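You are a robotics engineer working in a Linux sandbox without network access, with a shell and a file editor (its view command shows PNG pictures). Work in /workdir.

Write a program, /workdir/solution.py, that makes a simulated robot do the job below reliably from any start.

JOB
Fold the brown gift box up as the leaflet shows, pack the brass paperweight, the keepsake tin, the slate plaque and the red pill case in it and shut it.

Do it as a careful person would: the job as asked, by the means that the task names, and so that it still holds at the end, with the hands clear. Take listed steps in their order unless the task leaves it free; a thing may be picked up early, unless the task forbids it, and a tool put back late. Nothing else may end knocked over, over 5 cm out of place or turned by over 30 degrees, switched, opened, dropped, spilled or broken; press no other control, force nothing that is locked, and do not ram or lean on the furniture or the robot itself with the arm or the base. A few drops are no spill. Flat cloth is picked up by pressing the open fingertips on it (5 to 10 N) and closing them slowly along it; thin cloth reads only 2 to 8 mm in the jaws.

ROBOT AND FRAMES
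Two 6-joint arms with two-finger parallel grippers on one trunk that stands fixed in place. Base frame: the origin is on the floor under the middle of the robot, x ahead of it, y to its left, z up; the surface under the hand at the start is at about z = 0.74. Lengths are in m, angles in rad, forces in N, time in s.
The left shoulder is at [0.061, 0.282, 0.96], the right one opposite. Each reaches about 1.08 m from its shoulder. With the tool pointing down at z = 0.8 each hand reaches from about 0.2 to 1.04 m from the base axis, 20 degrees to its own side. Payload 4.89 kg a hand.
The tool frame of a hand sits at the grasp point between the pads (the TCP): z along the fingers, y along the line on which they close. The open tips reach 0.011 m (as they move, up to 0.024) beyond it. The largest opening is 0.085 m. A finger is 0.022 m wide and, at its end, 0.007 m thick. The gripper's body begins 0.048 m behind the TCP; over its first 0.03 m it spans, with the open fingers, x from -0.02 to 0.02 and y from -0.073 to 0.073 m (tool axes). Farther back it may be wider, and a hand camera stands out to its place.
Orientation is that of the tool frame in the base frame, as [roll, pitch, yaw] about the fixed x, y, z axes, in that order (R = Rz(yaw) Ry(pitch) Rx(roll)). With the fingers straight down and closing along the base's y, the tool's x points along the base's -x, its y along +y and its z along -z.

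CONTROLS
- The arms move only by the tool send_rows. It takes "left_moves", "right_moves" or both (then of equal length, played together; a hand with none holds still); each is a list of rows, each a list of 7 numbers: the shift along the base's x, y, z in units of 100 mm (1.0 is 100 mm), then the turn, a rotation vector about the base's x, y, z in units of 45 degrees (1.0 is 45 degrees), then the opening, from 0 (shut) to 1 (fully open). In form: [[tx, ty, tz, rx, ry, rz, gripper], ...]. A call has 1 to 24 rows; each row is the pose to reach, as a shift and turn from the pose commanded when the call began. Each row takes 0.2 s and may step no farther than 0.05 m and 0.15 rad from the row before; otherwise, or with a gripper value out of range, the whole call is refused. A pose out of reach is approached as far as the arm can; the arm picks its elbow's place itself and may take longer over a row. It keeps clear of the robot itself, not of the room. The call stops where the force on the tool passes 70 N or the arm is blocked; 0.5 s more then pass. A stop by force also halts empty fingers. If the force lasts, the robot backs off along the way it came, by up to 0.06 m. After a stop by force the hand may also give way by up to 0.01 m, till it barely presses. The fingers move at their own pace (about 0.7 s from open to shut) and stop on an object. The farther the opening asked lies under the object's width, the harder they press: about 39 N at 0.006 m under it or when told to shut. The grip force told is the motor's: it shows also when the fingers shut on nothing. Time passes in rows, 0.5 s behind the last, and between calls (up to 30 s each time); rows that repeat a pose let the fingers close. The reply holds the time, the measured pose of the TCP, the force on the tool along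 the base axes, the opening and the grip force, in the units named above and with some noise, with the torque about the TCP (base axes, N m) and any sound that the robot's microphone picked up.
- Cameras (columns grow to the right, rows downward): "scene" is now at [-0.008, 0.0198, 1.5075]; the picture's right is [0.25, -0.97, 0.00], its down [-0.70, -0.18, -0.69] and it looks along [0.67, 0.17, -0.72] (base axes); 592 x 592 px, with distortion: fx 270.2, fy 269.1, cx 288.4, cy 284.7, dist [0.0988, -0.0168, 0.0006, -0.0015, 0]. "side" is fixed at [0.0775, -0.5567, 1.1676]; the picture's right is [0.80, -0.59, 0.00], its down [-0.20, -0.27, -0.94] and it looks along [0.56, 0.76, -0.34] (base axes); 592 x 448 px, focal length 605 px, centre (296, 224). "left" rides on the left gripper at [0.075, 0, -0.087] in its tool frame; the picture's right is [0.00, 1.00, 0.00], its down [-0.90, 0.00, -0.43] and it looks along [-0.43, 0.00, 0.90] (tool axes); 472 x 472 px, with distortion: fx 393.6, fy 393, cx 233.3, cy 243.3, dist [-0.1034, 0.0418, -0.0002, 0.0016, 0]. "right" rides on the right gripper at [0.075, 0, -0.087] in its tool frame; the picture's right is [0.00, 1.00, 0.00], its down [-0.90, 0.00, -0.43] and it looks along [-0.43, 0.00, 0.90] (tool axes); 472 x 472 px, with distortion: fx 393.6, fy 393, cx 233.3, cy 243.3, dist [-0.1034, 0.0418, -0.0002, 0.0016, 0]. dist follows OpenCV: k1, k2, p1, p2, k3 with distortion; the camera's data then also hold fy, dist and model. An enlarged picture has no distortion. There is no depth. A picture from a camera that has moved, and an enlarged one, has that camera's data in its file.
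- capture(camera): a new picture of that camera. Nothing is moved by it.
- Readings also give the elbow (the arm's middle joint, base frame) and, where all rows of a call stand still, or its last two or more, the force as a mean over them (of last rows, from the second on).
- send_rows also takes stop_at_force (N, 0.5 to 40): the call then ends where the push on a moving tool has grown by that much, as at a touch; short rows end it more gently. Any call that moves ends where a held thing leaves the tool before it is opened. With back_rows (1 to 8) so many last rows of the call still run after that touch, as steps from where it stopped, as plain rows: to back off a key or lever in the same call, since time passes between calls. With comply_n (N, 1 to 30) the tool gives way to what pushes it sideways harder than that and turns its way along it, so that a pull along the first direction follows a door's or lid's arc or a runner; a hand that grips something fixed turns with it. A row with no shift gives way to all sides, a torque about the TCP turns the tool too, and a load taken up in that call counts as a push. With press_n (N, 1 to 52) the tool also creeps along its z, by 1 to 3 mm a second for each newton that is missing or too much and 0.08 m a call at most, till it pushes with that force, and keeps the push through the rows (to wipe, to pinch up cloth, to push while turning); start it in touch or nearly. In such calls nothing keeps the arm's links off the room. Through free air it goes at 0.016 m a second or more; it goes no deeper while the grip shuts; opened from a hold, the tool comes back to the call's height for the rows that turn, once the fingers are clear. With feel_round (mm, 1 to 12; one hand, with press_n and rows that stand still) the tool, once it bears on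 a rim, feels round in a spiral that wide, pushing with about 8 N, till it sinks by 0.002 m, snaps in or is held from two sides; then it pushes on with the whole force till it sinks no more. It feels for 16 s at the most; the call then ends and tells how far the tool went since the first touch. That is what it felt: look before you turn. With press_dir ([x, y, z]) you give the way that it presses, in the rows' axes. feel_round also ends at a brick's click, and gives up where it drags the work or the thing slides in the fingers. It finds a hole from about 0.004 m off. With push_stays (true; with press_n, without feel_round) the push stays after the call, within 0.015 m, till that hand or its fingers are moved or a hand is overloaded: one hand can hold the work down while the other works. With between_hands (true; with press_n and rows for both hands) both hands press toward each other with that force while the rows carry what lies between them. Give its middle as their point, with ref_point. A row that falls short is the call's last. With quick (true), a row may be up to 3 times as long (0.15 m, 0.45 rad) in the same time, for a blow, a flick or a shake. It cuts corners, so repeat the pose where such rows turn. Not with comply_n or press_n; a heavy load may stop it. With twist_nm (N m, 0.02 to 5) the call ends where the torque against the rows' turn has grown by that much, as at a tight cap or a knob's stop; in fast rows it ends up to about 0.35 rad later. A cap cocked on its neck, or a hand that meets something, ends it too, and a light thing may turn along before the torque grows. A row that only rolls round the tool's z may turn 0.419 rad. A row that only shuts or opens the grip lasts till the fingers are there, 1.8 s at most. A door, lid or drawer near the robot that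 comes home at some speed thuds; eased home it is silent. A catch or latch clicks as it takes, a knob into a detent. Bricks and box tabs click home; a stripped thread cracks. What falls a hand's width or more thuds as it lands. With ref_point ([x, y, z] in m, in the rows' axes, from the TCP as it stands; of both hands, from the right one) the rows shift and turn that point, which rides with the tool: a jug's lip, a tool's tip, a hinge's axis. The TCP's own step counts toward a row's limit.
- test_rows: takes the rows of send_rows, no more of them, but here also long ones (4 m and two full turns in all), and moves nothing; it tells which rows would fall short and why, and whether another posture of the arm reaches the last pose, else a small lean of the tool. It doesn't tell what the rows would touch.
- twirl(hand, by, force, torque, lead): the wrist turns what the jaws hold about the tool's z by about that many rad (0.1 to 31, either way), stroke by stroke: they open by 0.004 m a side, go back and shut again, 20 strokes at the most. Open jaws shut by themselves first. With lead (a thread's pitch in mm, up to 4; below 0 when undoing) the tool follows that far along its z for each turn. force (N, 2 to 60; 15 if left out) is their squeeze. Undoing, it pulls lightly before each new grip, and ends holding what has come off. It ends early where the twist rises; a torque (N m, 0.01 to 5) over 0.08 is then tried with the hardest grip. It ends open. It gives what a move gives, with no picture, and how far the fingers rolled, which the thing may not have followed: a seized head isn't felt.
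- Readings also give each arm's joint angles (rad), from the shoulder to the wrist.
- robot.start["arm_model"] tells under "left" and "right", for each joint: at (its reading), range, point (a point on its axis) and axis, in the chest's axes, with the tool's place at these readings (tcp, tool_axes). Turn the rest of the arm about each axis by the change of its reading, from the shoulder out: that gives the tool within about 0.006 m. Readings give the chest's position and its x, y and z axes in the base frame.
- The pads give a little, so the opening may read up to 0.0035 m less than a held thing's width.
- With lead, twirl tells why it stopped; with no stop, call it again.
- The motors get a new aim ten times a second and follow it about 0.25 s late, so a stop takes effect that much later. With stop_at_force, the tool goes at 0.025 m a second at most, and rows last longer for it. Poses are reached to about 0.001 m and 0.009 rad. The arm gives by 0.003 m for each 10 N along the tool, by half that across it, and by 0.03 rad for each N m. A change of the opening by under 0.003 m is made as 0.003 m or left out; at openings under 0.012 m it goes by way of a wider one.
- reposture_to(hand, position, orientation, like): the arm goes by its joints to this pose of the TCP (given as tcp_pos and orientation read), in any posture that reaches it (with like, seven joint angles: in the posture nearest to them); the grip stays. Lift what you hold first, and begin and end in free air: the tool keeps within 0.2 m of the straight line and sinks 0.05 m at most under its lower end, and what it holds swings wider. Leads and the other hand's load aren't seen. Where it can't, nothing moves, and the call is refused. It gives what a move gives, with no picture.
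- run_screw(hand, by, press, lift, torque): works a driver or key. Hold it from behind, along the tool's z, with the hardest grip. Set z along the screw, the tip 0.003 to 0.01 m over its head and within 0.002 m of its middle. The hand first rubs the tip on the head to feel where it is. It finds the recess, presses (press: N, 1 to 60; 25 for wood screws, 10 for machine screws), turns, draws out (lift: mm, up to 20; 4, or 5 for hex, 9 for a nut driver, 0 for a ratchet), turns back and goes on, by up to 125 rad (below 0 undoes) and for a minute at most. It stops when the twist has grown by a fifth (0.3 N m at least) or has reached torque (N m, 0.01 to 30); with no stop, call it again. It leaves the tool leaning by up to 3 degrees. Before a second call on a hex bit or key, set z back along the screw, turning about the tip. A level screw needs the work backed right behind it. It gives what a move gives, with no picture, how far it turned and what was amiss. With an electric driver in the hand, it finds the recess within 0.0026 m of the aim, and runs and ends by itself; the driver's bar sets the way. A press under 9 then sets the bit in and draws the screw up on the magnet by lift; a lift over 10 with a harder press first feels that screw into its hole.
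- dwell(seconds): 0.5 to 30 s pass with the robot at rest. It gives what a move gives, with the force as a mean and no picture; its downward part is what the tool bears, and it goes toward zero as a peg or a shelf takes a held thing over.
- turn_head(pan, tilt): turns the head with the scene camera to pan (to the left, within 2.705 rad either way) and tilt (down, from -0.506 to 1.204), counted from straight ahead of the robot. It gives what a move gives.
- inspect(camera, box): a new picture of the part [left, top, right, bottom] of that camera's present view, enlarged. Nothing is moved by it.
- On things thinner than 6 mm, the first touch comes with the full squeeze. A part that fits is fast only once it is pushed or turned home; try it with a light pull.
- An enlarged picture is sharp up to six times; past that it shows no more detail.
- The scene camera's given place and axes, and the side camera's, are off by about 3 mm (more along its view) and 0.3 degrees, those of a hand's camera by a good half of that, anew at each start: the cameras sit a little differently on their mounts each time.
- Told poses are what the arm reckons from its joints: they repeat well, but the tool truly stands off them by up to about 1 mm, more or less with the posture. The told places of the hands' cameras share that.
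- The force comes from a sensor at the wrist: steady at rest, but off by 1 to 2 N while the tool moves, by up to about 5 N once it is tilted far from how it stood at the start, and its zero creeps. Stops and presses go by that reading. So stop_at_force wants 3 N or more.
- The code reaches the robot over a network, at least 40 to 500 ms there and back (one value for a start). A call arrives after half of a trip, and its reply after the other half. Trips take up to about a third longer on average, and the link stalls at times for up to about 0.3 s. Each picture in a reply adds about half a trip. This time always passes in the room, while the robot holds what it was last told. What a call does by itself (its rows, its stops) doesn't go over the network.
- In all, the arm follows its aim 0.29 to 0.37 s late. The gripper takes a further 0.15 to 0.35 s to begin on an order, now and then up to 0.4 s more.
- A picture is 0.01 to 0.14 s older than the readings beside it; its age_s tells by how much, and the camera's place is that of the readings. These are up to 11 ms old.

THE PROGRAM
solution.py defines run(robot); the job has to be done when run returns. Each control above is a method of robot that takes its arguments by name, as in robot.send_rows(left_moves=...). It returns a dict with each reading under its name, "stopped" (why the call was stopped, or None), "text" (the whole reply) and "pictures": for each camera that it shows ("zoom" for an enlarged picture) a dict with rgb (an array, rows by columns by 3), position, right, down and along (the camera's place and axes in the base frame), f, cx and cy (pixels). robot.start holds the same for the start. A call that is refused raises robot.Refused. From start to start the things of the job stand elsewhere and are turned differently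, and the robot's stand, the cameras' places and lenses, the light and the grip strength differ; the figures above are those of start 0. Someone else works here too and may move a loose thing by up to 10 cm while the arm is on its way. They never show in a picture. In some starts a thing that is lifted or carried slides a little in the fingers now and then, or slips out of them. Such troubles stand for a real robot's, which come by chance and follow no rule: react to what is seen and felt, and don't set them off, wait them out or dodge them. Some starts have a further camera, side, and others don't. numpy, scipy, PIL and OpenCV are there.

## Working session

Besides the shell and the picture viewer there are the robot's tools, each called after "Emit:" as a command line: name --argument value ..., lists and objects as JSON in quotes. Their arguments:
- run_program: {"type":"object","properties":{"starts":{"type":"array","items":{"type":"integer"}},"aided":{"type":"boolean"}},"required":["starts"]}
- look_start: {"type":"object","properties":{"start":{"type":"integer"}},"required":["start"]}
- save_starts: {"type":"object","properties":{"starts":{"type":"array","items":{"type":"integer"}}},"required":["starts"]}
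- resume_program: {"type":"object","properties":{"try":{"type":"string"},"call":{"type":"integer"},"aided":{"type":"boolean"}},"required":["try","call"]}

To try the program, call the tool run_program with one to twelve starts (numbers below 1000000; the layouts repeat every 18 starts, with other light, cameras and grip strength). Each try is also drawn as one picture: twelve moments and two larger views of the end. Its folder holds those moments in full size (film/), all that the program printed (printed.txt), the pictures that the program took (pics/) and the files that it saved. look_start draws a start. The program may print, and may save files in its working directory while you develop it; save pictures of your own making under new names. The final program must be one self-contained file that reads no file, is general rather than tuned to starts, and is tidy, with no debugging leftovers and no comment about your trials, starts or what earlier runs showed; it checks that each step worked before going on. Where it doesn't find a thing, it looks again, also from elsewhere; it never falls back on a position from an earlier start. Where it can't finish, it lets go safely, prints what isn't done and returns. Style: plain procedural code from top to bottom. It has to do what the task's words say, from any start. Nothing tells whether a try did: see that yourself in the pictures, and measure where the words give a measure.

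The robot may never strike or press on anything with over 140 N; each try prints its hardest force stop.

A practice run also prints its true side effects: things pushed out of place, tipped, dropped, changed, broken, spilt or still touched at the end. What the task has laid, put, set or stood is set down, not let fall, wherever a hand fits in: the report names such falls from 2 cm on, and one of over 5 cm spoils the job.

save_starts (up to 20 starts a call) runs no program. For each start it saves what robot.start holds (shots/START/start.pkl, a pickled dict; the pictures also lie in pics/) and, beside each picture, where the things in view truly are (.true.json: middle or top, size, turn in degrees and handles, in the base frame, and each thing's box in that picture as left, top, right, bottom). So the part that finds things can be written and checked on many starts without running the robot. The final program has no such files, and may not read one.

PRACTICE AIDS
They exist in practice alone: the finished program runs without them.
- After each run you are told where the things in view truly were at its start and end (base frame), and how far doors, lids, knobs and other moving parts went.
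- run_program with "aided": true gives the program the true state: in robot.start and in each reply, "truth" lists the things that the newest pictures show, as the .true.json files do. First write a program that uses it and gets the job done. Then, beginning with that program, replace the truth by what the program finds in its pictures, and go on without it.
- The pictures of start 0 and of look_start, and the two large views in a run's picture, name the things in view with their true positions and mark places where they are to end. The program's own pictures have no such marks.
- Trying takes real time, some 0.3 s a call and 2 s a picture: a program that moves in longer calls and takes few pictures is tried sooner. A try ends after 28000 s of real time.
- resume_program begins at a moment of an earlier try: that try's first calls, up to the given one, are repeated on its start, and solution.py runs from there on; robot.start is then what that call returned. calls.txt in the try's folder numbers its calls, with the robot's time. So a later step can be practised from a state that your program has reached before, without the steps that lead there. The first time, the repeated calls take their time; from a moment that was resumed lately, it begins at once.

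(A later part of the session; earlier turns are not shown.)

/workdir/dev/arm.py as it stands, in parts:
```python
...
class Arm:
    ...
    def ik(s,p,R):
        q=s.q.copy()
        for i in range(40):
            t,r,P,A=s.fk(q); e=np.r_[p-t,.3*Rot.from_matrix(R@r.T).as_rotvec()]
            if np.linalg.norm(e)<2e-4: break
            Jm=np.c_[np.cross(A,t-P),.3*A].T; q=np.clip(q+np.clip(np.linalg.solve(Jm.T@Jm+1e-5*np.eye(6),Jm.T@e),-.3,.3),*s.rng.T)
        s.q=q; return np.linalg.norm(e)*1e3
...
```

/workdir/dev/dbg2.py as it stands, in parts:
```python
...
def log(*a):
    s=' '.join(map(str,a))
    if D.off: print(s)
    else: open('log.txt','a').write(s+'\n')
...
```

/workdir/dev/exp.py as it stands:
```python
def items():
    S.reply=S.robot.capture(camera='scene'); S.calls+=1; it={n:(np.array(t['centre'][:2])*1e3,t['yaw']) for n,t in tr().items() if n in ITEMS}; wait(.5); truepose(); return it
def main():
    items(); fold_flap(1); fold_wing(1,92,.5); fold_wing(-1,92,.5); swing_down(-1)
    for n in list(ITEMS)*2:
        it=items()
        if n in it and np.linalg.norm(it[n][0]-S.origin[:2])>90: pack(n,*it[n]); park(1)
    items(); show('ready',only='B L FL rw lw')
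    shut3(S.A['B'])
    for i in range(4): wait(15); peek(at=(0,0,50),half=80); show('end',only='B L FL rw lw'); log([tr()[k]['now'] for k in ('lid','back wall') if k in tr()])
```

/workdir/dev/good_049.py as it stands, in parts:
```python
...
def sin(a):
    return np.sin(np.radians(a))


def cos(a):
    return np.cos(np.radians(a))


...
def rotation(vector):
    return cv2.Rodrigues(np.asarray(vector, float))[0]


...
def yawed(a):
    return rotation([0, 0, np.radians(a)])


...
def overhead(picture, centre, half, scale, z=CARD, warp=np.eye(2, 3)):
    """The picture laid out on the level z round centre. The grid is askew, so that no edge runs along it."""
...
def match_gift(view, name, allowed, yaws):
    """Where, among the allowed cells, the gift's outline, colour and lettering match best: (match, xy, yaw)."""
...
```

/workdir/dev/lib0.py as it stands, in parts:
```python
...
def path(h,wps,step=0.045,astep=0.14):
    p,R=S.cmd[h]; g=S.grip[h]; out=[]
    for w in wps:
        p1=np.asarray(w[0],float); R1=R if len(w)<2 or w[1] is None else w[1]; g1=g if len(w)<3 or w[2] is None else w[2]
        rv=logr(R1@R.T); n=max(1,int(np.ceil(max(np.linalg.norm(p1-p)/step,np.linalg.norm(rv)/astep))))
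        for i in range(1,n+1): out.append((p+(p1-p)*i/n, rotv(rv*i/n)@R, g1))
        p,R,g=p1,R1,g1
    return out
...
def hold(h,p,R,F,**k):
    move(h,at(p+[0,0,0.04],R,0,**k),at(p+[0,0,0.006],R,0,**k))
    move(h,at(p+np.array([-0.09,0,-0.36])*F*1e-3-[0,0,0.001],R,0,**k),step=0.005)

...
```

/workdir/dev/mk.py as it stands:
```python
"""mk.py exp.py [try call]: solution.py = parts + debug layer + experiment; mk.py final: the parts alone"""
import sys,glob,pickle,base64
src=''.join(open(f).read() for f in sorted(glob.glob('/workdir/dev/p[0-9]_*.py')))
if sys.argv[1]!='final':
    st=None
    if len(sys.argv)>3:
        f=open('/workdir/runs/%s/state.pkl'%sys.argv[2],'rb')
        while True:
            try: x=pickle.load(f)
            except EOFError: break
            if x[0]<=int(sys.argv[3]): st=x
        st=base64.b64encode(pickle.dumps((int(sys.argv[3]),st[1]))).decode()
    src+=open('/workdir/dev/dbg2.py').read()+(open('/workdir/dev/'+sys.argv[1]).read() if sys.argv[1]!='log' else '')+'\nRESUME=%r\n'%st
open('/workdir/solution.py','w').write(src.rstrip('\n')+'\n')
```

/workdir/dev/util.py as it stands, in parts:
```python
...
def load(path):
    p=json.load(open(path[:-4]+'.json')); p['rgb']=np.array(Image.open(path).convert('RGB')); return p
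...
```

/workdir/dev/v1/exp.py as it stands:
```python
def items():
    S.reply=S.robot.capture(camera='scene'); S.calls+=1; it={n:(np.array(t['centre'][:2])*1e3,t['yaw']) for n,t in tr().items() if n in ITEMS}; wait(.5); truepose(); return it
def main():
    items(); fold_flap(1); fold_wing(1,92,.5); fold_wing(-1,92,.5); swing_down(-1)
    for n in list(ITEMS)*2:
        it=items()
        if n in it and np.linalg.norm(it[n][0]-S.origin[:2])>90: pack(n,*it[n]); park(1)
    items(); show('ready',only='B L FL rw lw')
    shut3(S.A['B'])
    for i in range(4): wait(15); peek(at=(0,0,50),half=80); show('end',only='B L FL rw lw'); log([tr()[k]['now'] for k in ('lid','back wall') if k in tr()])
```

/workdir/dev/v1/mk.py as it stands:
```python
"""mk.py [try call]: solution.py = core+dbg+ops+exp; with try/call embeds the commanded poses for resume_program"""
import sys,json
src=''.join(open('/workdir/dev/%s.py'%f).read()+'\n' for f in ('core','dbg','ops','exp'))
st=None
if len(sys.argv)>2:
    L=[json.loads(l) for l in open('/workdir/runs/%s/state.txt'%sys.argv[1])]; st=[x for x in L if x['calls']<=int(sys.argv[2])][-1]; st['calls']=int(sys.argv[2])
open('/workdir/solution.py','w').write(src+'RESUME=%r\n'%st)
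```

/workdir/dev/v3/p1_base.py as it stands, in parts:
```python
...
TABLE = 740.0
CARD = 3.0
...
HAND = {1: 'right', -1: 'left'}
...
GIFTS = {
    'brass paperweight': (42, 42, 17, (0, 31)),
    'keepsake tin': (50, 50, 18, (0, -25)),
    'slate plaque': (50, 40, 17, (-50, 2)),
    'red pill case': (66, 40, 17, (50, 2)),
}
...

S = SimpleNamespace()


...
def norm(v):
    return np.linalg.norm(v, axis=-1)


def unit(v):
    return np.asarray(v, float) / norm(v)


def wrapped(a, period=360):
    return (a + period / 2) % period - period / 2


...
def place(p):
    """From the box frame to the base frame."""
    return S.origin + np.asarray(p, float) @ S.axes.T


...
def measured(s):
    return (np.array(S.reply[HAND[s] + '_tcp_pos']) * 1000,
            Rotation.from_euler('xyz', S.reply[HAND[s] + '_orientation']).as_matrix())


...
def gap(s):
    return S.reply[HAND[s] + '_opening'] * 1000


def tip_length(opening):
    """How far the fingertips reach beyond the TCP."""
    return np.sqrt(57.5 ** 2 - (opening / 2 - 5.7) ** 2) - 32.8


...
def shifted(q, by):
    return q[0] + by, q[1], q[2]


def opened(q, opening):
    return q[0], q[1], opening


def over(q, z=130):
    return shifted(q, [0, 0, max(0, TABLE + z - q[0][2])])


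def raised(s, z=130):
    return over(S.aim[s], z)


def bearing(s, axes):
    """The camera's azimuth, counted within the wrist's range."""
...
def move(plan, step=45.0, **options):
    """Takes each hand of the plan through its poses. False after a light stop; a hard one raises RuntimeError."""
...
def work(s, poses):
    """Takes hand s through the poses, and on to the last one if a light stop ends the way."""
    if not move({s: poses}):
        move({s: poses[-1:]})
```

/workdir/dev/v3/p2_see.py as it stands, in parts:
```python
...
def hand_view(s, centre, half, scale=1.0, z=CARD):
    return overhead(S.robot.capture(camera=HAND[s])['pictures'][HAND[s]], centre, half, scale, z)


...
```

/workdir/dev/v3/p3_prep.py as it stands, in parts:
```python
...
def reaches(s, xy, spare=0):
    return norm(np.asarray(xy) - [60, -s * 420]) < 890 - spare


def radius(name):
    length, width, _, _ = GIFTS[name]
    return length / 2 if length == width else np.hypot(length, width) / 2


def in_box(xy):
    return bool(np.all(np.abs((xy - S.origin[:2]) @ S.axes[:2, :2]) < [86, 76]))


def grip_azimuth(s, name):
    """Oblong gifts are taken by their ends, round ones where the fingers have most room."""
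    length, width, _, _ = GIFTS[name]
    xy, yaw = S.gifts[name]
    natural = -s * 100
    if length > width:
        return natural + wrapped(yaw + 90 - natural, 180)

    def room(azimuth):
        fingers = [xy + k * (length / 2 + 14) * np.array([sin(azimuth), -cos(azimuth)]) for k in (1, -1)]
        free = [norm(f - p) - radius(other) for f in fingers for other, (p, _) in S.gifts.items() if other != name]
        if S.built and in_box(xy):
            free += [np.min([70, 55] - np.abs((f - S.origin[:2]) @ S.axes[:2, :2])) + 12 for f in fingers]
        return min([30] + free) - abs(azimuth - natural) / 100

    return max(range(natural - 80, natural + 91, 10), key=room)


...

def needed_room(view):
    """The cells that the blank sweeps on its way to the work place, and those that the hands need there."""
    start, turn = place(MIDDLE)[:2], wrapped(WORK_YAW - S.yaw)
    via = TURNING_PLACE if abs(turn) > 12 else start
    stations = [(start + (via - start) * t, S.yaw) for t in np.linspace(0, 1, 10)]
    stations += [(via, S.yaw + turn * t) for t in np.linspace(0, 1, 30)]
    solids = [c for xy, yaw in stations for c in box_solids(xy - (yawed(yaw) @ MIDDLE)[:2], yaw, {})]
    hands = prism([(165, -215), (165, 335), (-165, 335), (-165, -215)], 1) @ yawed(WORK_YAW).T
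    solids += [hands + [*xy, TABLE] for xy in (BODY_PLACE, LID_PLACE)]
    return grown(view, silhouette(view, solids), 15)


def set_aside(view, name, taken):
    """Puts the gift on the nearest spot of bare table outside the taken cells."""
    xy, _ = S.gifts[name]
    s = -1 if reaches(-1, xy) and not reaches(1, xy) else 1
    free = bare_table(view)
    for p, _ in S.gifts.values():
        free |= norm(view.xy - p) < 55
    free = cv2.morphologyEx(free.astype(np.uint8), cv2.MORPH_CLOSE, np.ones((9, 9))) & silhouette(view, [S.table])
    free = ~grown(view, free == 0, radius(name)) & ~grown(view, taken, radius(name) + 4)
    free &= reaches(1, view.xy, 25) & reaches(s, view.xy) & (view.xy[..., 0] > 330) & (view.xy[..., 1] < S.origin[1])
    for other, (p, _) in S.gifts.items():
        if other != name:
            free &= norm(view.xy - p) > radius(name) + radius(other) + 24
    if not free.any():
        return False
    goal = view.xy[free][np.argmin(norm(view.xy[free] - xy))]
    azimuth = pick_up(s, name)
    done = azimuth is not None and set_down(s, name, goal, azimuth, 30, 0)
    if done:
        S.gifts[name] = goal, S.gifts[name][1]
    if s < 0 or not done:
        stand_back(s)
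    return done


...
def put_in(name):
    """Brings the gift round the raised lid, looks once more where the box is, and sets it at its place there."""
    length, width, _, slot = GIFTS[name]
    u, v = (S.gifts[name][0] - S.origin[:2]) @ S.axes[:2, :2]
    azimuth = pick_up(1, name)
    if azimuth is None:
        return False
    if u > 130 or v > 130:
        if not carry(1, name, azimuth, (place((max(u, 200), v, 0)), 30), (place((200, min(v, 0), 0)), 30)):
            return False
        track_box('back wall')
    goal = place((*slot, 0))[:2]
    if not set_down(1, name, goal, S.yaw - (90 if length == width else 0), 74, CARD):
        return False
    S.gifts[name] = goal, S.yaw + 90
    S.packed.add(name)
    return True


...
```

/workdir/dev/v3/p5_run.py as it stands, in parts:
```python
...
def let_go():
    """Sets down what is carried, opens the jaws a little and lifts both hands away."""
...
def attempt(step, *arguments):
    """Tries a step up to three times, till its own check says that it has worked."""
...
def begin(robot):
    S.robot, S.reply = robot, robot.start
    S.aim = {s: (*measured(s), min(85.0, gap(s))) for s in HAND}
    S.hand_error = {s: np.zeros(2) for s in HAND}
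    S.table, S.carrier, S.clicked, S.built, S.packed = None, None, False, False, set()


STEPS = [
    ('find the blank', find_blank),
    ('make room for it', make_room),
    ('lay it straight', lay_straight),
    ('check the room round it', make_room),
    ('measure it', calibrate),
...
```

```bash
cd /workdir; cat runs/049_start116/calls.txt | tr '\n' ';'; ls runs/049_start116/pics runs/049_start116/film | tr '\n' ' '; python3 - <<'EOF'
import json,glob
for f in sorted(glob.glob('/workdir/runs/049_start116/pics/*right.json')):
    d=json.load(open(f)); print(f[-14:],d['position'],d['along'])
EOF
sed -n 1,60p dev/arm.py
```

```text
1 3.3 s send_rows;2 4.9 s turn_head;3 5.2 s capture;4 6.2 s inspect;5 8.0 s send_rows;6 8.3 s inspect;7 14.1 s send_rows;8 14.4 s capture;9 16.3 s send_rows;10 18.1 s send_rows;11 20.2 s send_rows;12 22.0 s send_rows;13 24.0 s send_rows;14 26.0 s send_rows;15 27.3 s send_rows;16 31.0 s send_rows;17 31.3 s capture;18 33.2 s send_rows;19 35.2 s send_rows;20 36.4 s send_rows;21 38.1 s send_rows;22 40.1 s send_rows;23 41.4 s send_rows;24 45.9 s send_rows;25 47.3 s send_rows;26 47.7 s inspect;27 54.4 s send_rows;28 56.2 s send_rows;29 57.3 s send_rows;runs/049_start116/film: 00_0s.png 01_5s.png 02_14s.png 03_20s.png 04_26s.png 05_31s.png 06_31s.png 07_36s.png 08_41s.png 09_47s.png 10_54s.png 11_57s.png  runs/049_start116/pics: 000_left.json 000_left.png 000_right.json 000_right.png 000_scene.json 000_scene.png 000_side.json 000_side.png 003_scene.json 003_scene.png 004_zoom.json 004_zoom.png 006_zoom.json 006_zoom.png 009_right.json 009_right.png 020_right.json 020_right.png 033_zoom.json 033_zoom.png 000_right.json [0.515, -0.3207, 1.1552] [0.4314, 0.0008, -0.9022]
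009_right.json [0.4492, -0.1851, 0.9492] [0.421, 0.0897, -0.9027]
020_right.json [0.8561, -0.1179, 0.954] [-0.0432, 0.4295, -0.902]
"""offline arm kinematics + capsules (m)"""
import numpy as np,pickle
from scipy.spatial.transform import Rotation as Rot
M=pickle.load(open('/workdir/shots/2/start.pkl','rb'))['arm_model']; J=[0,1,3,4,5,6]
def rot(a,t):
    K=np.array([[0,-a[2],a[1]],[a[2],0,-a[0]],[-a[1],a[0],0]]); return np.eye(3)+np.sin(t)*K+(1-np.cos(t))*K@K
class Arm:
    def __init__(s,h):
        m=M[h]; s.at=np.array(m['at'])[J]; s.P=np.array(m['point'])[J]+[0,0,.96]; s.A=np.array(m['axis'])[J]; s.A/=np.linalg.norm(s.A,axis=1)[:,None]
        s.tcp=np.array(m['tcp'])+[0,0,.96]; s.R=np.array(m['tool_axes']).T; s.rng=np.array(m['range'])[J]; s.q=s.at.copy()
    def fk(s,q):
        R=np.eye(3); t=np.zeros(3); P=[]; A=[]
        for p,a,d in zip(s.P,s.A,q-s.at):
            P.append(R@p+t); A.append(R@a); r=rot(a,d); t=t+R@(p-r@p); R=R@r
        return R@s.tcp+t,R@s.R,np.array(P),np.array(A)
    def ik(s,p,R):
        q=s.q.copy()
        for i in range(40):
            t,r,P,A=s.fk(q); e=np.r_[p-t,.3*Rot.from_matrix(R@r.T).as_rotvec()]
            if np.linalg.norm(e)<2e-4: break
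            Jm=np.c_[np.cross(A,t-P),.3*A].T; q=np.clip(q+np.clip(np.linalg.solve(Jm.T@Jm+1e-5*np.eye(6),Jm.T@e),-.3,.3),*s.rng.T)
        s.q=q; return np.linalg.norm(e)*1e3
    def spheres(s):
        t,R,P,A=s.fk(s.q); z=R[:,2]; w=t-.242*z; d=(P[4]-P[3])/.127; e=(w-P[4])/.1; L=lambda a,b,r,n: np.c_[np.linspace(a,b,n),np.full(n,r)]
        return np.vstack([L(P[2],P[3],.047,10),L(P[3],P[3]+d*.06,.042,2),L(P[4]-e*.03,w,.042,5),L(w-z*.03,t-z*.11,.042,6)])
def gap(a,b):
    A=a.spheres(); B=b.spheres(); D=np.linalg.norm(A[:,None,:3]-B[None,:,:3],axis=2)-A[:,3:]-B[:,3]; return D.min()*1e3
```

View /workdir/runs/049_start116/film.png

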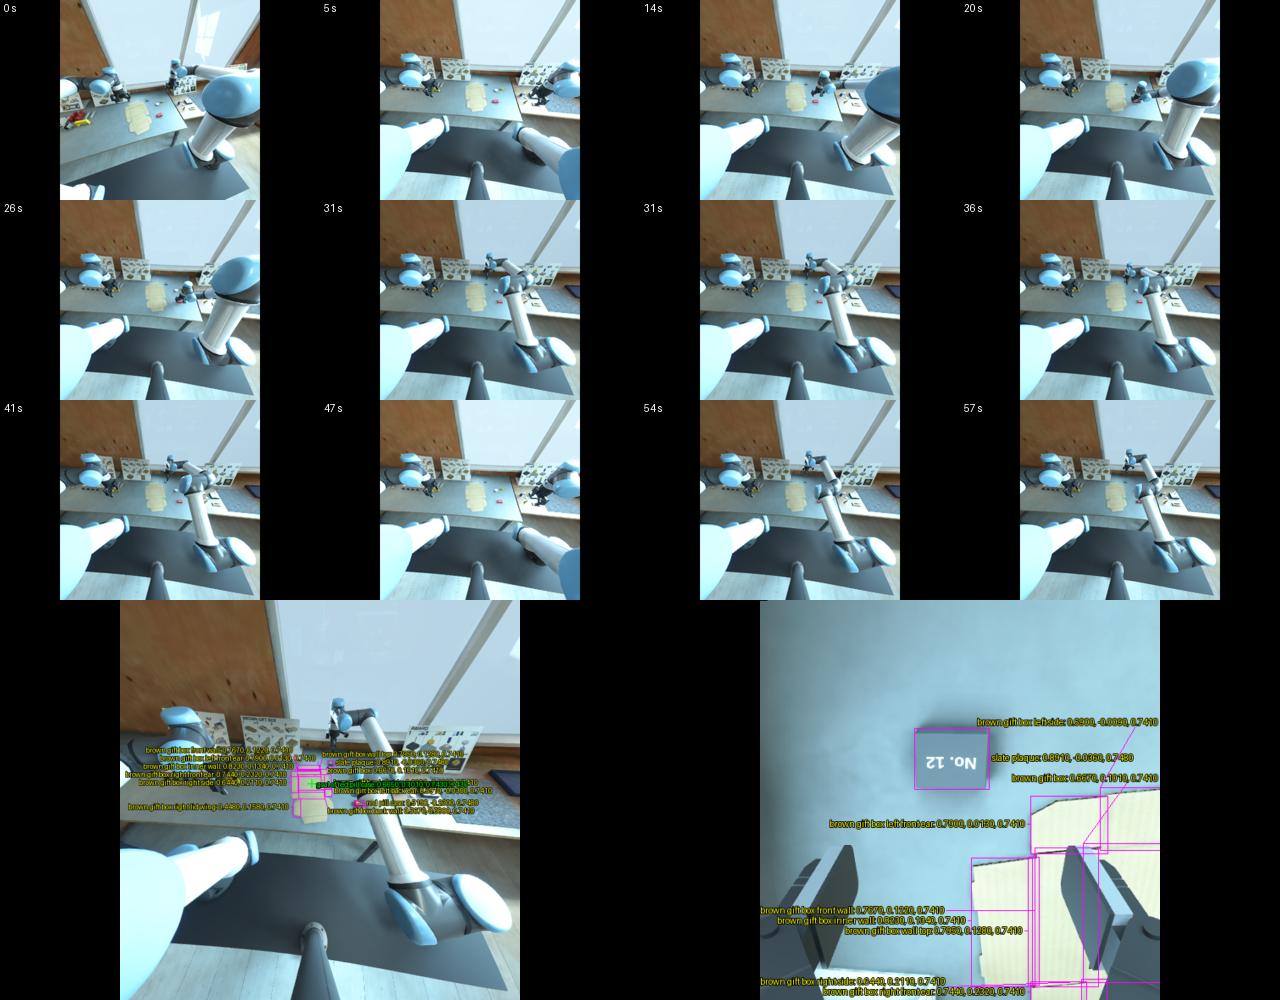

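```bash
cd /workdir; python3 - <<'EOF'
import sys,json,numpy as np
from PIL import Image
sys.path.insert(0,'dev')
exec(open('dev/good_049.py').read())
d=json.load(open('runs/049_start116/pics/020_right.json')); d={k:(np.array(v) if isinstance(v,list) else v) for k,v in d.items()}
d['rgb']=np.array(Image.open('runs/049_start116/pics/020_right.png').convert('RGB'))
v=overhead(d,np.array([841.,-53]),110,.7,17)
print('plaque in the close look',match_gift(v,'slate plaque',v.seen,range(0,180,2)))
from arm import Arm
for lean,dev in (0,0),(35,0),(35,45),(35,-45):
  out=[]
  for z in 4,110,200:
    a=Arm('right'); az=200+dev
    ax=yawed(az)@rotation([0,np.radians(lean),0])@np.diag([1.,-1,-1])
    for k in np.linspace(0,1,12): a.ik(np.array([.6,-.2,.95]),yawed(180+(az-180)*k)@rotation([0,np.radians(lean*k),0])@np.diag([1.,-1,-1]))
    for r in range(600,1150,5):
        p=np.array([60+r*cos(20),-420+r*sin(20),740+z])-ax[:,2]*20
        if a.ik(p/1e3,ax)>1: break
    out.append(r-5)
  print(lean,dev,out)
EOF
```

```text
plaque in the close look (0.6645558476448059, array([842.6927143 , -56.14240645]), 4)
0 0 [925, 910, 890]
35 0 [1055, 1055, 1045]
35 45 [1020, 1015, 1005]
35 -45 [1010, 1010, 1000]
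```

```bash
cd /workdir; python3 - <<'EOF'
p='dev/p1_base.py'; s=open(p).read()
s=s.replace('''S = SimpleNamespace()
''','''# The upright axis of each arm, and how far from it a hand that points straight down can work.
SHOULDER = {s: np.array([60.0, -s * 420]) for s in HAND}
REACH = 890

S = SimpleNamespace()
''')
s=s.replace('''def raised(s, z=130):
    return over(S.aim[s], z)
''','''def raised(s, z=130):
    """Over where hand s is, and a little toward its shoulder if the arm is stretched out."""
    wrist = (S.aim[s][0] - 240 * S.aim[s][1][:, 2])[:2] - SHOULDER[s]
    return shifted(over(S.aim[s], z), [*unit(wrist) * min(0, REACH - norm(wrist)), 0])
''')
open(p,'w').write(s)
p='dev/p3_prep.py'; s=open(p).read()
s=s.replace("return norm(np.asarray(xy) - [60, -s * 420]) < 890 - spare","return norm(xy - SHOULDER[s]) < REACH - spare")
old=s[s.index('def grip_azimuth'):s.index('def needed_room')]
new='''def choose_grip(s, name, lean):
    """Oblong gifts are taken by their ends, round ones where the fingers have most room.

    A hand that has to lean does so toward its shoulder, and takes whichever faces allow that.
    """
    length, width, _, _ = GIFTS[name]
    xy, yaw = S.gifts[name]
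    natural = np.degrees(np.arctan2(*(SHOULDER[s] - xy)[::-1])) if lean else -s * 100
    leeway = 90 if lean else 180

    def room(azimuth):
        fingers = [xy + k * (length / 2 + 14) * np.array([sin(azimuth), -cos(azimuth)]) for k in (1, -1)]
        free = [norm(f - p) - radius(other) for f in fingers for other, (p, _) in S.gifts.items() if other != name]
        if S.built and in_box(xy):
            free += [np.min([70, 55] - np.abs((f - S.origin[:2]) @ S.axes[:2, :2])) + 12 for f in fingers]
        return min([30] + free) - abs(azimuth - natural) / 100

    turns = [yaw + 90 - natural] if length > width else range(0, 180, 10)
    azimuth = max((natural + wrapped(turn, leeway) for turn in turns), key=room)
    span = length if abs(wrapped(yaw + 90 - azimuth, 180)) < 45 else width
    return SimpleNamespace(azimuth=azimuth, lean=lean, span=span)


def gripping(grip, xy, z, spare):
    """The hand in that grip with its fingertips z over the table point xy, and opened by spare more than the gift."""
    axes = yawed(grip.azimuth) @ rotation([0, np.radians(grip.lean), 0]) @ np.diag([1.0, -1, -1])
    tips = np.array([*xy, TABLE + z]) + yawed(grip.azimuth) @ [-10, 0, 11] * sin(grip.lean)
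    return tips - axes[:, 2] * tip_length(grip.span), axes, grip.span + spare


def holds(s, grip):
    return abs(gap(s) - grip.span + 1) < 4.5


def release(s, opening):
    move({s: [opened(S.aim[s], opening)]})
    move({s: [raised(s, 110)]})
    S.carrier = None


def pick_up(s, name):
    """Looks at the gift from close by and grips it. Gives the grip, or None if it has no hold."""
    xy, yaw = S.gifts[name]
    floor = CARD if S.built and in_box(xy) else 0
    grip, spare = choose_grip(s, name, 0 if reaches(s, xy) else 35), 10 if floor else 16
    look, height_on_way = gripping(grip, xy, 107, spare), 200 if S.built else 130
    move({s: [raised(s, height_on_way), over(look, height_on_way), look]})
    view = hand_view(s, xy, 110, 0.7, floor + GIFTS[name][2])
    match, xy, yaw = match_gift(view, name, norm(view.xy - xy) < 25, yaw + np.arange(-12, 13, 2))
    if match < 0.58:
        return None
    xy = xy - yawed(grip.azimuth)[:2, :2] @ S.hand_error[s]
    S.gifts[name] = xy, yaw
    grip = choose_grip(s, name, grip.lean)
    move({s: [gripping(grip, xy, z, spare) for z in ((77, 67) if floor else (34, 26))]})
    if not move({s: [gripping(grip, xy, floor + 4, spare)]}, stop_at_force=8):
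        move({s: [shifted(S.aim[s], [0, 0, 2])]})
    move({s: [opened(S.aim[s], grip.span - 8)]})
    if not holds(s, grip):
        return release(s, grip.span + spare)
    S.carrier = s
    return grip


def carry(s, grip, *stations):
    """Takes the gripped gift through the stations, each a place and a height. Lets go if it is lost on the way."""
    poses = [gripping(grip, xy, z, -8) for xy, z in stations]
    if move({s: [over(S.aim[s], poses[0][0][2] - TABLE)] + poses}) and holds(s, grip):
        return True
    release(s, grip.span + 6)
    return False


def set_down(s, grip, xy, height, floor):
    """Carries the gripped gift to xy at that height, and lowers it till it stands on the floor given."""
    if not carry(s, grip, (xy, height), (xy, floor + 24)):
        return False
    low = shifted(S.aim[s], [0, 0, -22])
    move({s: [low]}, stop_at_force=5)
    stands = holds(s, grip) and measured(s)[0][2] < low[0][2] + 10
    release(s, grip.span + 6)
    return stands


'''
s=s.replace(old,new)
s=s.replace("s = -1 if reaches(-1, xy) and not reaches(1, xy) else 1","s = 1 if reaches(1, xy) or xy[1] < 0 else -1")
s=s.replace('''    azimuth = pick_up(s, name)
    done = azimuth is not None and set_down(s, name, goal, azimuth, 30, 0)
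''','''    grip = pick_up(s, name)
    done = grip is not None and set_down(s, grip, goal, 30, 0)
''')
s=s.replace('''    azimuth = pick_up(1, name)
    if azimuth is None:
        return False''','''    grip = pick_up(1, name)
    if grip is None:
        return False''')
s=s.replace("carry(1, name, azimuth, (place((max(u, 200), v, 0)), 30), (place((200, min(v, 0), 0)), 30))","carry(1, grip, (place((max(u, 200), v, 0))[:2], 30), (place((200, min(v, 0), 0))[:2], 30))")
s=s.replace('''    goal = place((*slot, 0))[:2]
    if not set_down(1, name, goal, S.yaw - (90 if length == width else 0), 74, CARD):''','''    goal, grip.azimuth = place((*slot, 0))[:2], S.yaw - (90 if length == width else 0)
    if not set_down(1, grip, goal, 74, CARD):''')
open(p,'w').write(s)
EOF
sed -n '/^def needed_room/,/^# ---.*laying/p' dev/p3_prep.py; grep -n "upright(" dev/p*.py | cut -c1-140
```

```text
def needed_room(view):
    """The cells that the blank sweeps on its way to the work place, and those that the hands need there."""
    start, turn = place(MIDDLE)[:2], wrapped(WORK_YAW - S.yaw)
    via = TURNING_PLACE if abs(turn) > 12 else start
    stations = [(start + (via - start) * t, S.yaw) for t in np.linspace(0, 1, 10)]
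    stations += [(via, S.yaw + turn * t) for t in np.linspace(0, 1, 30)]
    solids = [c for xy, yaw in stations for c in box_solids(xy - (yawed(yaw) @ MIDDLE)[:2], yaw, {})]
    hands = prism([(165, -215), (165, 335), (-165, 335), (-165, -215)], 1) @ yawed(WORK_YAW).T
    solids += [hands + [*xy, TABLE] for xy in (BODY_PLACE, LID_PLACE)]
    return grown(view, silhouette(view, solids), 15)


def set_aside(view, name, taken):
    """Puts the gift on the nearest spot of bare table outside the taken cells."""
    xy, _ = S.gifts[name]
    s = 1 if reaches(1, xy) or xy[1] < 0 else -1
    free = bare_table(view)
    for p, _ in S.gifts.values():
        free |= norm(view.xy - p) < 55
    free = cv2.morphologyEx(free.astype(np.uint8), cv2.MORPH_CLOSE, np.ones((9, 9))) & silhouette(view, [S.table])
    free = ~grown(view, free == 0, radius(name)) & ~grown(view, taken, radius(name) + 4)
    free &= reaches(1, view.xy, 25) & reaches(s, view.xy) & (view.xy[..., 0] > 330) & (view.xy[..., 1] < S.origin[1])
    for other, (p, _) in S.gifts.items():
        if other != name:
            free &= norm(view.xy - p) > radius(name) + radius(other) + 24
    if not free.any():
        return False
    goal = view.xy[free][np.argmin(norm(view.xy[free] - xy))]
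    grip = pick_up(s, name)
    done = grip is not None and set_down(s, grip, goal, 30, 0)
    if done:
        S.gifts[name] = goal, S.gifts[name][1]
    if s < 0 or not done:
        stand_back(s)
    return done


def make_room():
    """Sets aside the gifts that lie in the way or beyond the right hand's reach."""
    for _ in range(7):
        view = find_gifts()
        taken = needed_room(view)
        hindering = [name for name, (xy, _) in S.gifts.items()
                     if norm(view.xy[taken] - xy).min() < radius(name) - 6 or not reaches(1, xy)]
        if not hindering:
            return len(S.gifts) == len(GIFTS)
        for name in sorted(hindering, key=lambda name: (reaches(1, S.gifts[name][0]), S.gifts[name][0][1])):
            if not set_aside(view, name, taken):
                break
    return False


def put_in(name):
    """Brings the gift round the raised lid, looks once more where the box is, and sets it at its place there."""
    length, width, _, slot = GIFTS[name]
    u, v = (S.gifts[name][0] - S.origin[:2]) @ S.axes[:2, :2]
    grip = pick_up(1, name)
    if grip is None:
        return False
    if u > 130 or v > 130:
        if not carry(1, grip, (place((max(u, 200), v, 0))[:2], 30), (place((200, min(v, 0), 0))[:2], 30)):
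            return False
        track_box('back wall')
    goal, grip.azimuth = place((*slot, 0))[:2], S.yaw - (90 if length == width else 0)
    if not set_down(1, grip, goal, 74, CARD):
        return False
    S.gifts[name] = goal, S.yaw + 90
    S.packed.add(name)
    return True


def pack():
    """Packs the gifts; one that is lost on the way is sought and taken again."""
    for _ in range(12):
        view = find_gifts()
        track_box('back wall')
        S.packed = {name for name in S.packed if name not in S.gifts or in_box(S.gifts[name][0])}
        left = [name for name in GIFTS if name in S.gifts and name not in S.packed]
        if not left:
            break
        for name in sorted(left, key=lambda name: not in_box(S.gifts[name][0])):
            if not reaches(1, S.gifts[name][0]):
                set_aside(view, name, needed_room(view))
                break
            if not put_in(name):
                break
    return all(name in S.packed or name in S.gifts and in_box(S.gifts[name][0]) for name in GIFTS)


# ---------------------------------------------------------------- laying the blank straight
dev/p1_base.py:158:def upright(xy, z, azimuth, opening):
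dev/p1_base.py:192:        halfway = (last[0] + goal[0]) / 2, upright((0, 0), 0, (a + b) / 2, 0)[1], goal[2]
dev/p1_base.py:235:    goals = {s: upright((480, 70 - s * 300), z, -s * 90, S.aim[s][2]) for s in sides}
dev/p1_base.py:243:    move({s: [raised(s, 200), upright((380, -s * 420), 260, -s * 90, 85)] for s in sides})
dev/p2_see.py:252:            move({s: [upright(xy, 320, -s * 90, 85)]})
dev/p2_see.py:266:        move({1: [upright(middle[:2] + [0, 90 * sin(azimuth)], 320, azimuth, 85)]})
dev/p4_fold.py:322:    move({1: [pose((190, 0, 130), (-tan(25), 0, -1), (1, 0, 0), 85)], -1: [upright((380, 420), 260, 90, 85)]})
```

```bash
cd /workdir; cat > dev/e24.py <<'EOF'
_cg=choose_grip
def choose_grip(s,name,lean):
    g=_cg(s,name,35 if S.gifts[name][0][0]>600 else lean); log('  grip',s,name,vars(g)); return g
def run(robot):
    begin(robot)
    for st in STEPS[:2]: attempt(*st[1:])
    let_go()
EOF
python3 dev/mk.py e24.py
```

```text
(no output)
```

Emit:
run_program --starts '[21,0,27,31]' --aided true

```text
start 21: the program ran to its end; ended at 66 s after 38 calls; force stops 0; side effects: none; picture: runs/050_start21/film.png
truly, at the start (base frame, m): brown gift box middle [0.671, 0.169, 0.741], turned 116.0 degrees; brass paperweight middle [0.793, -0.126, 0.748], turned 146.0 degrees; brown gift box inside top [0.67, 0.169, 0.743], turned 116.0 degrees; keepsake tin middle [0.837, -0.003, 0.749], turned 65.0 degrees; slate plaque middle [0.697, -0.046, 0.748], turned 5.0 degrees; red pill case middle [0.668, -0.135, 0.748], turned 134.0 degrees; brown gift box right side middle [0.622, 0.27, 0.741], turned to -0.0 degrees (shut 90.0, open 0.0); brown gift box right front ear middle [0.714, 0.315, 0.741], turned to -0.0 degrees (shut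 90.0, open 0.0); brown gift box right back ear middle [0.531, 0.225, 0.741], turned to 0.0 degrees (shut 90.0, open 0.0); blue column middle [0.598, -0.36, 0.767], turned -90.0 degrees; brown gift box front wall middle [0.763, 0.214, 0.741], turned to -0.0 degrees (shut 90.0, open 0.0); brown gift box back wall middle [0.579, 0.125, 0.741], turned to -0.0 degrees (shut 90.0, open 0.0); brown gift box wall top middle [0.789, 0.227, 0.741], turned to -0.0 degrees (shut 90.0, open 0.0); brown gift box right lid wing middle [0.445, 0.172, 0.741], turned to 0.0 degrees (shut 90.0, open 0.0); brown gift box inner wall middle [0.815, 0.239, 0.741], turned to -0.0 degrees (shut 90.0, open 0.0); gold star middle [0.488, -0.38, 0.77], turned -90.0 degrees
truly, at the end (base frame, m): brown gift box middle [0.671, 0.169, 0.741], turned 116.0 degrees; brass paperweight middle [0.793, -0.126, 0.748], turned 146.0 degrees; brown gift box inside top [0.67, 0.169, 0.743], turned 116.0 degrees; keepsake tin middle [0.872, -0.115, 0.749], turned 65.0 degrees; slate plaque middle [0.783, -0.21, 0.748], turned 5.0 degrees; red pill case middle [0.696, -0.174, 0.748], turned 134.0 degrees; gold star middle [0.488, -0.38, 0.77], turned -90.0 degrees; blue column middle [0.598, -0.36, 0.767], turned -90.0 degrees; brown gift box right back ear middle [0.531, 0.225, 0.741], turned to 0.0 degrees (shut 90.0, open 0.0); brown gift box right side middle [0.622, 0.27, 0.741], turned to -0.0 degrees (shut 90.0, open 0.0); brown gift box right lid wing middle [0.445, 0.172, 0.741], turned to 0.0 degrees (shut 90.0, open 0.0); silver collar middle [0.563, -0.42, 0.746], turned -90.0 degrees; brown gift box left lid wing middle [0.534, -0.011, 0.741], turned to 0.0 degrees (shut 90.0, open 0.0);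 brown gift box right front ear middle [0.714, 0.315, 0.741], turned to -0.0 degrees (shut 90.0, open 0.0); wide foot ring middle [0.648, -0.415, 0.747], turned -90.0 degrees; name plate middle [0.473, -0.495, 0.761], turned -90.0 degrees
truly, parts that move: brown gift box right side turns from 90 (shut) to 0 (open) degrees: -0 at the start, -0 to -0 on the way, -0 at the end; brown gift box right front ear turns from 90 (shut) to 0 (open) degrees: -0 at the start, -0 to -0 on the way, -0 at the end; brown gift box right back ear turns from 90 (shut) to 0 (open) degrees: 0 at the start, 0 to 0 on the way, 0 at the end; brown gift box front wall turns from 90 (shut) to 0 (open) degrees: -0 at the start, -0 to -0 on the way, -0 at the end; brown gift box back wall turns from 90 (shut) to 0 (open) degrees: -0 at the start, -0 to -0 on the way, -0 at the end; brown gift box wall top turns from 90 (shut) to 0 (open) degrees: -0 at the start, -0 to -0 on the way, -0 at the end; brown gift box right lid wing turns from 90 (shut) to 0 (open) degrees: 0 at the start, 0 to 0 on the way, 0 at the end; brown gift box inner wall turns from 90 (shut) to 0 (open) degrees: -0 at the start, -0 to -0 on the way, -0 at the end

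start 0: the program ran to its end; ended at 106 s after 58 calls; force stops 0; side effects: none; picture: runs/050_start0/film.png
truly, at the start (base frame, m): brown gift box middle [0.558, 0.298, 0.741], turned 0.0 degrees; brass paperweight middle [0.7, 0.043, 0.748], turned -29.0 degrees; brown gift box inside top [0.558, 0.299, 0.743], turned 0.0 degrees; keepsake tin middle [0.687, -0.137, 0.749], turned -60.0 degrees; slate plaque middle [0.575, -0.097, 0.748], turned 113.0 degrees; red pill case middle [0.859, 0.092, 0.748], turned -58.0 degrees; brown gift box front wall middle [0.557, 0.195, 0.741], turned to -0.0 degrees (shut 90.0, open 0.0); brown gift box back wall middle [0.559, 0.4, 0.741], turned to -0.0 degrees (shut 90.0, open 0.0); brown gift box right side middle [0.67, 0.297, 0.741], turned to -0.0 degrees (shut 90.0, open 0.0); brown gift box left side middle [0.446, 0.298, 0.741], turned to -0.0 degrees (shut 90.0, open 0.0); brown gift box wall top middle [0.557, 0.167, 0.741], turned to -0.0 degrees (shut 90.0, open 0.0); brown gift box right front ear middle [0.67, 0.195, 0.741], turned to -0.0 degrees (shut 90.0, open 0.0); brown gift box left front ear middle [0.445, 0.196, 0.741], turned to -0.0 degrees (shut 90.0, open 0.0); brown gift box inner wall middle [0.557, 0.138, 0.741], turned to -0.0 degrees (shut 90.0, open 0.0); brown gift box right back ear middle [0.671, 0.399, 0.741], turned to 0.0 degrees (shut 90.0, open 0.0); brown gift box left back ear middle [0.447, 0.4, 0.741], turned to 0.0 degrees (shut 90.0, open 0.0)
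truly, at the end (base frame, m): brown gift box middle [0.558, 0.298, 0.741], turned 0.0 degrees; brass paperweight middle [0.806, -0.137, 0.748], turned -21.0 degrees; brown gift box inside top [0.558, 0.299, 0.743], turned 0.0 degrees; keepsake tin middle [0.728, -0.145, 0.749], turned -61.0 degrees; slate plaque middle [0.577, -0.222, 0.748], turned 114.0 degrees; red pill case middle [0.679, -0.22, 0.748], turned -58.0 degrees; brown gift box left back ear middle [0.447, 0.4, 0.741], turned to 0.0 degrees (shut 90.0, open 0.0); brown gift box left side middle [0.446, 0.298, 0.741], turned to -0.0 degrees (shut 90.0, open 0.0); brown gift box back wall middle [0.559, 0.4, 0.741], turned to -0.0 degrees (shut 90.0, open 0.0); brown gift box left lid wing middle [0.458, 0.501, 0.741], turned to 0.0 degrees (shut 90.0, open 0.0); gold star middle [0.538, -0.38, 0.77], turned -90.0 degrees; brown gift box lid middle [0.559, 0.497, 0.741], turned to 0.0 degrees (shut 90.0, open 0.0); brown gift box left front ear middle [0.445, 0.196, 0.741], turned to -0.0 degrees (shut 90.0, open 0.0); blue column middle [0.648, -0.36, 0.767], turned -90.0 degrees; brown gift box front wall middle [0.557, 0.195, 0.741], turned to -0.0 degrees (shut 90.0, open 0.0); brown gift box right back ear middle [0.671, 0.399, 0.741], turned to 0.0 degrees (shut 90.0, open 0.0)
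truly, parts that move: brown gift box front wall turns from 90 (shut) to 0 (open) degrees: -0 at the start, -0 to -0 on the way, -0 at the end; brown gift box back wall turns from 90 (shut) to 0 (open) degrees: -0 at the start, -0 to -0 on the way, -0 at the end; brown gift box right side turns from 90 (shut) to 0 (open) degrees: -0 at the start, -0 to -0 on the way, -0 at the end; brown gift box left side turns from 90 (shut) to 0 (open) degrees: -0 at the start, -0 to -0 on the way, -0 at the end; brown gift box wall top turns from 90 (shut) to 0 (open) degrees: -0 at the start, -0 to -0 on the way, -0 at the end; brown gift box right front ear turns from 90 (shut) to 0 (open) degrees: -0 at the start, -0 to -0 on the way, -0 at the end; brown gift box left front ear turns from 90 (shut) to 0 (open) degrees: -0 at the start, -0 to -0 on the way, -0 at the end; brown gift box inner wall turns from 90 (shut) to 0 (open) degrees: -0 at the start, -0 to -0 on the way, -0 at the end

start 27: the program ran to its end; ended at 68 s after 38 calls; force stops 0; side effects: none; picture: runs/050_start27/film.png
truly, at the start (base frame, m): brown gift box middle [0.552, 0.216, 0.741], turned 7.0 degrees; brass paperweight middle [0.733, -0.003, 0.748], turned -144.0 degrees; brown gift box inside top [0.552, 0.218, 0.743], turned 7.0 degrees; keepsake tin middle [0.593, -0.099, 0.749], turned 108.0 degrees; slate plaque middle [0.594, -0.221, 0.748], turned 30.0 degrees; red pill case middle [0.759, -0.108, 0.748], turned 26.0 degrees; brown gift box right side middle [0.664, 0.229, 0.741], turned to -0.0 degrees (shut 90.0, open 0.0); brown gift box right back ear middle [0.652, 0.33, 0.741], turned to 0.0 degrees (shut 90.0, open 0.0); brown gift box right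 front ear middle [0.675, 0.128, 0.741], turned to -0.0 degrees (shut 90.0, open 0.0); blue column middle [0.548, -0.36, 0.767], turned -90.0 degrees; brown gift box back wall middle [0.54, 0.318, 0.741], turned to -0.0 degrees (shut 90.0, open 0.0); brown gift box front wall middle [0.564, 0.115, 0.741], turned to -0.0 degrees (shut 90.0, open 0.0); brown gift box wall top middle [0.567, 0.086, 0.741], turned to -0.0 degrees (shut 90.0, open 0.0); wide foot ring middle [0.598, -0.415, 0.747], turned -90.0 degrees; brown gift box right lid wing middle [0.63, 0.429, 0.741], turned to 0.0 degrees (shut 90.0, open 0.0); brown gift box inner wall middle [0.571, 0.058, 0.741], turned to -0.0 degrees (shut 90.0, open 0.0)
truly, at the end (base frame, m): brown gift box middle [0.552, 0.216, 0.741], turned 7.0 degrees; brass paperweight middle [0.864, -0.117, 0.748], turned -145.0 degrees; brown gift box inside top [0.552, 0.218, 0.743], turned 7.0 degrees; keepsake tin middle [0.669, -0.148, 0.749], turned 107.0 degrees; slate plaque middle [0.594, -0.221, 0.748], turned 30.0 degrees; red pill case middle [0.767, -0.16, 0.748], turned 26.0 degrees; brown gift box left lid wing middle [0.428, 0.406, 0.741], turned to 0.0 degrees (shut 90.0, open 0.0); brown gift box lid middle [0.529, 0.414, 0.741], turned to 0.0 degrees (shut 90.0, open 0.0); brown gift box back wall middle [0.54, 0.318, 0.741], turned to -0.0 degrees (shut 90.0, open 0.0); brown gift box left back ear middle [0.429, 0.305, 0.741], turned to 0.0 degrees (shut 90.0, open 0.0); blue column middle [0.548, -0.36, 0.767], turned -90.0 degrees; gold star middle [0.438, -0.38, 0.77], turned -90.0 degrees; brown gift box lid flap middle [0.519, 0.506, 0.741], turned to 0.0 degrees (shut 90.0, open 0.0); brown gift box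 right lid wing middle [0.63, 0.429, 0.741], turned to 0.0 degrees (shut 90.0, open 0.0); brown gift box left side middle [0.441, 0.204, 0.741], turned to -0.0 degrees (shut 90.0, open 0.0); brown gift box right back ear middle [0.652, 0.33, 0.741], turned to 0.0 degrees (shut 90.0, open 0.0)
truly, parts that move: brown gift box right side turns from 90 (shut) to 0 (open) degrees: -0 at the start, -0 to -0 on the way, -0 at the end; brown gift box right back ear turns from 90 (shut) to 0 (open) degrees: 0 at the start, 0 to 0 on the way, 0 at the end; brown gift box right front ear turns from 90 (shut) to 0 (open) degrees: -0 at the start, -0 to -0 on the way, -0 at the end; brown gift box back wall turns from 90 (shut) to 0 (open) degrees: -0 at the start, -0 to -0 on the way, -0 at the end; brown gift box front wall turns from 90 (shut) to 0 (open) degrees: -0 at the start, -0 to -0 on the way, -0 at the end; brown gift box wall top turns from 90 (shut) to 0 (open) degrees: -0 at the start, -0 to -0 on the way, -0 at the end; brown gift box right lid wing turns from 90 (shut) to 0 (open) degrees: 0 at the start, 0 to 0 on the way, 0 at the end; brown gift box inner wall turns from 90 (shut) to 0 (open) degrees: -0 at the start, -0 to -0 on the way, -0 at the end

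start 31: the program ran to its end; ended at 73 s after 38 calls; force stops 0; side effects: none; picture: runs/050_start31/film.png
truly, at the start (base frame, m): brown gift box middle [0.673, 0.218, 0.741], turned 54.0 degrees; brass paperweight middle [0.749, -0.178, 0.748], turned 12.0 degrees; brown gift box inside top [0.672, 0.219, 0.743], turned 54.0 degrees; keepsake tin middle [0.716, -0.019, 0.749], turned -2.0 degrees; slate plaque middle [0.637, -0.086, 0.748], turned -125.0 degrees; red pill case middle [0.531, 0.049, 0.748], turned -154.0 degrees; brown gift box back wall middle [0.59, 0.278, 0.741], turned to -0.0 degrees (shut 90.0, open 0.0); brown gift box right back ear middle [0.657, 0.368, 0.741], turned to 0.0 degrees (shut 90.0, open 0.0); brown gift box lid middle [0.512, 0.335, 0.741], turned to 0.0 degrees (shut 90.0, open 0.0); brown gift box right lid wing middle [0.569, 0.419, 0.741], turned to 0.0 degrees (shut 90.0, open 0.0); brown gift box right side middle [0.739, 0.309, 0.741], turned to -0.0 degrees (shut 90.0, open 0.0); brown gift box left back ear middle [0.525, 0.187, 0.741], turned to 0.0 degrees (shut 90.0, open 0.0); brown gift box left lid wing middle [0.45, 0.255, 0.741], turned to 0.0 degrees (shut 90.0, open 0.0); brown gift box left side middle [0.607, 0.127, 0.741], turned to -0.0 degrees (shut 90.0, open 0.0); brown gift box lid flap middle [0.437, 0.389, 0.741], turned to 0.0 degrees (shut 90.0, open 0.0); brown gift box front wall middle [0.756, 0.158, 0.741], turned to -0.0 degrees (shut 90.0, open 0.0)
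truly, at the end (base frame, m): brown gift box middle [0.673, 0.218, 0.741], turned 54.0 degrees; brass paperweight middle [0.749, -0.178, 0.748], turned 12.0 degrees; brown gift box inside top [0.672, 0.219, 0.743], turned 54.0 degrees; keepsake tin middle [0.813, -0.137, 0.749], turned -2.0 degrees; slate plaque middle [0.672, -0.186, 0.748], turned -124.0 degrees; red pill case middle [0.551, -0.228, 0.748], turned -154.0 degrees; brown gift box lid flap middle [0.437, 0.389, 0.741], turned to 0.0 degrees (shut 90.0, open 0.0); brown gift box lid middle [0.512, 0.335, 0.741], turned to 0.0 degrees (shut 90.0, open 0.0); brown gift box right lid wing middle [0.569, 0.419, 0.741], turned to 0.0 degrees (shut 90.0, open 0.0); brown gift box left lid wing middle [0.45, 0.255, 0.741], turned to 0.0 degrees (shut 90.0, open 0.0); brown gift box back wall middle [0.59, 0.278, 0.741], turned to -0.0 degrees (shut 90.0, open 0.0); brown gift box right back ear middle [0.657, 0.368, 0.741], turned to 0.0 degrees (shut 90.0, open 0.0); gold star middle [0.488, -0.43, 0.77], turned -90.0 degrees; brown gift box left back ear middle [0.525, 0.187, 0.741], turned to 0.0 degrees (shut 90.0, open 0.0); blue column middle [0.598, -0.41, 0.767], turned -90.0 degrees; silver collar middle [0.563, -0.47, 0.746], turned -90.0 degrees
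truly, parts that move: brown gift box back wall turns from 90 (shut) to 0 (open) degrees: -0 at the start, -0 to -0 on the way, -0 at the end; brown gift box right back ear turns from 90 (shut) to 0 (open) degrees: 0 at the start, 0 to 0 on the way, 0 at the end; brown gift box lid turns from 90 (shut) to 0 (open) degrees: 0 at the start, 0 to 0 on the way, 0 at the end; brown gift box right lid wing turns from 90 (shut) to 0 (open) degrees: 0 at the start, 0 to 0 on the way, 0 at the end; brown gift box right side turns from 90 (shut) to 0 (open) degrees: -0 at the start, -0 to -0 on the way, -0 at the end; brown gift box left back ear turns from 90 (shut) to 0 (open) degrees: 0 at the start, 0 to 0 on the way, 0 at the end; brown gift box left lid wing turns from 90 (shut) to 0 (open) degrees: 0 at the start, 0 to 0 on the way, 0 at the end; brown gift box left side turns from 90 (shut) to 0 (open) degrees: -0 at the start, -0 to -0 on the way, -0 at the end
```

```bash
cd /workdir; for d in runs/050_*; do echo $d; grep -E -A1 'pick_up:6' $d/log.txt | grep gift | cut -c1-90; grep -E 'grip ' $d/log.txt | awk 'NR%2==0' | sed -E "s/np.float64//; s/[{}']//g" | cut -c1-110; grep -E 'FAIL|EXC|left the' $d/log.txt | cut -c1-100; done
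cat > dev/e25.py <<'EOF'
def run(robot):
    begin(robot)
    for st in STEPS[:2]: attempt(*st[1:])
    let_go()
    print(open('log.txt').read()[-2600:])
EOF
python3 dev/mk.py e25.py
```

```text
runs/050_start0
  gift#8 case 0.85 [858.  92.] err [-0.5 -0.2] 0.0 z8
  gift#18 tin 0.90 [ 683. -138.] err [-3.5 -0.5] 0.0 z9
  gift#27 plaque 0.76 [573. -95.] err [-2.1  1.7] 1.0 z8
  gift#36 paperweight 0.90 [697.  43.] err [-2.6  0.1] 0.0 z8
  gift#46 paperweight 0.89 [676. -18.] err [-2.5  0.5] 0.0 z8
  grip -1 red pill case azimuth: (122.0), lean: 35, span: 40
  grip 1 keepsake tin azimuth: (-125.62858531602129), lean: 35, span: 50
  grip 1 slate plaque azimuth: (-156.0), lean: 0, span: 50
  grip 1 brass paperweight azimuth: (-143.99855718684853), lean: 35, span: 42
  grip 1 brass paperweight azimuth: (-146.86341308763303), lean: 35, span: 42
runs/050_start21
  gift#8 case 0.89 [ 665. -138.] err [-2.5 -3.1] 0.0 z8
  gift#17 plaque 0.76 [696. -46.] err [-1.2  0.2] 1.0 z8
  gift#26 tin 0.94 [835.  -4.] err [-2.2 -1.1] -0.0 z9
  grip 1 red pill case azimuth: (-136.0), lean: 35, span: 66
  grip 1 slate plaque azimuth: (-174.0), lean: 35, span: 40
  grip 1 keepsake tin azimuth: (-151.7722004673229), lean: 35, span: 50
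runs/050_start27
  gift#8 case 0.87 [ 760. -110.] err [ 1.1 -1.8] 0.0 z8
  gift#17 tin 0.90 [ 596. -101.] err [ 2.6 -1.8] 0.0 z9
  gift#26 paperweight 0.79 [736.  -5.] err [ 2.6 -2.2] -0.0 z8
  grip 1 red pill case azimuth: (-154.0), lean: 35, span: 40
  grip 1 keepsake tin azimuth: (-149.2099771380332), lean: 35, span: 50
  grip 1 brass paperweight azimuth: (-148.4527228704577), lean: 35, span: 42
runs/050_start31
  gift#8 plaque 0.77 [635. -87.] err [-1.7 -1.3] 1.0 z8
  gift#17 tin 0.92 [714. -21.] err [-2.  -2.2] 0.0 z9
  gift#26 case 0.89 [532.  46.] err [ 1.1 -2.6] 0.0 z8
  grip 1 slate plaque azimuth: (-124.00000000000003), lean: 35, span: 40
  grip 1 keepsake tin azimuth: (-148.62899793735303), lean: 35, span: 50
  grip 1 red pill case azimuth: (-64.0), lean: 0, span: 66
```

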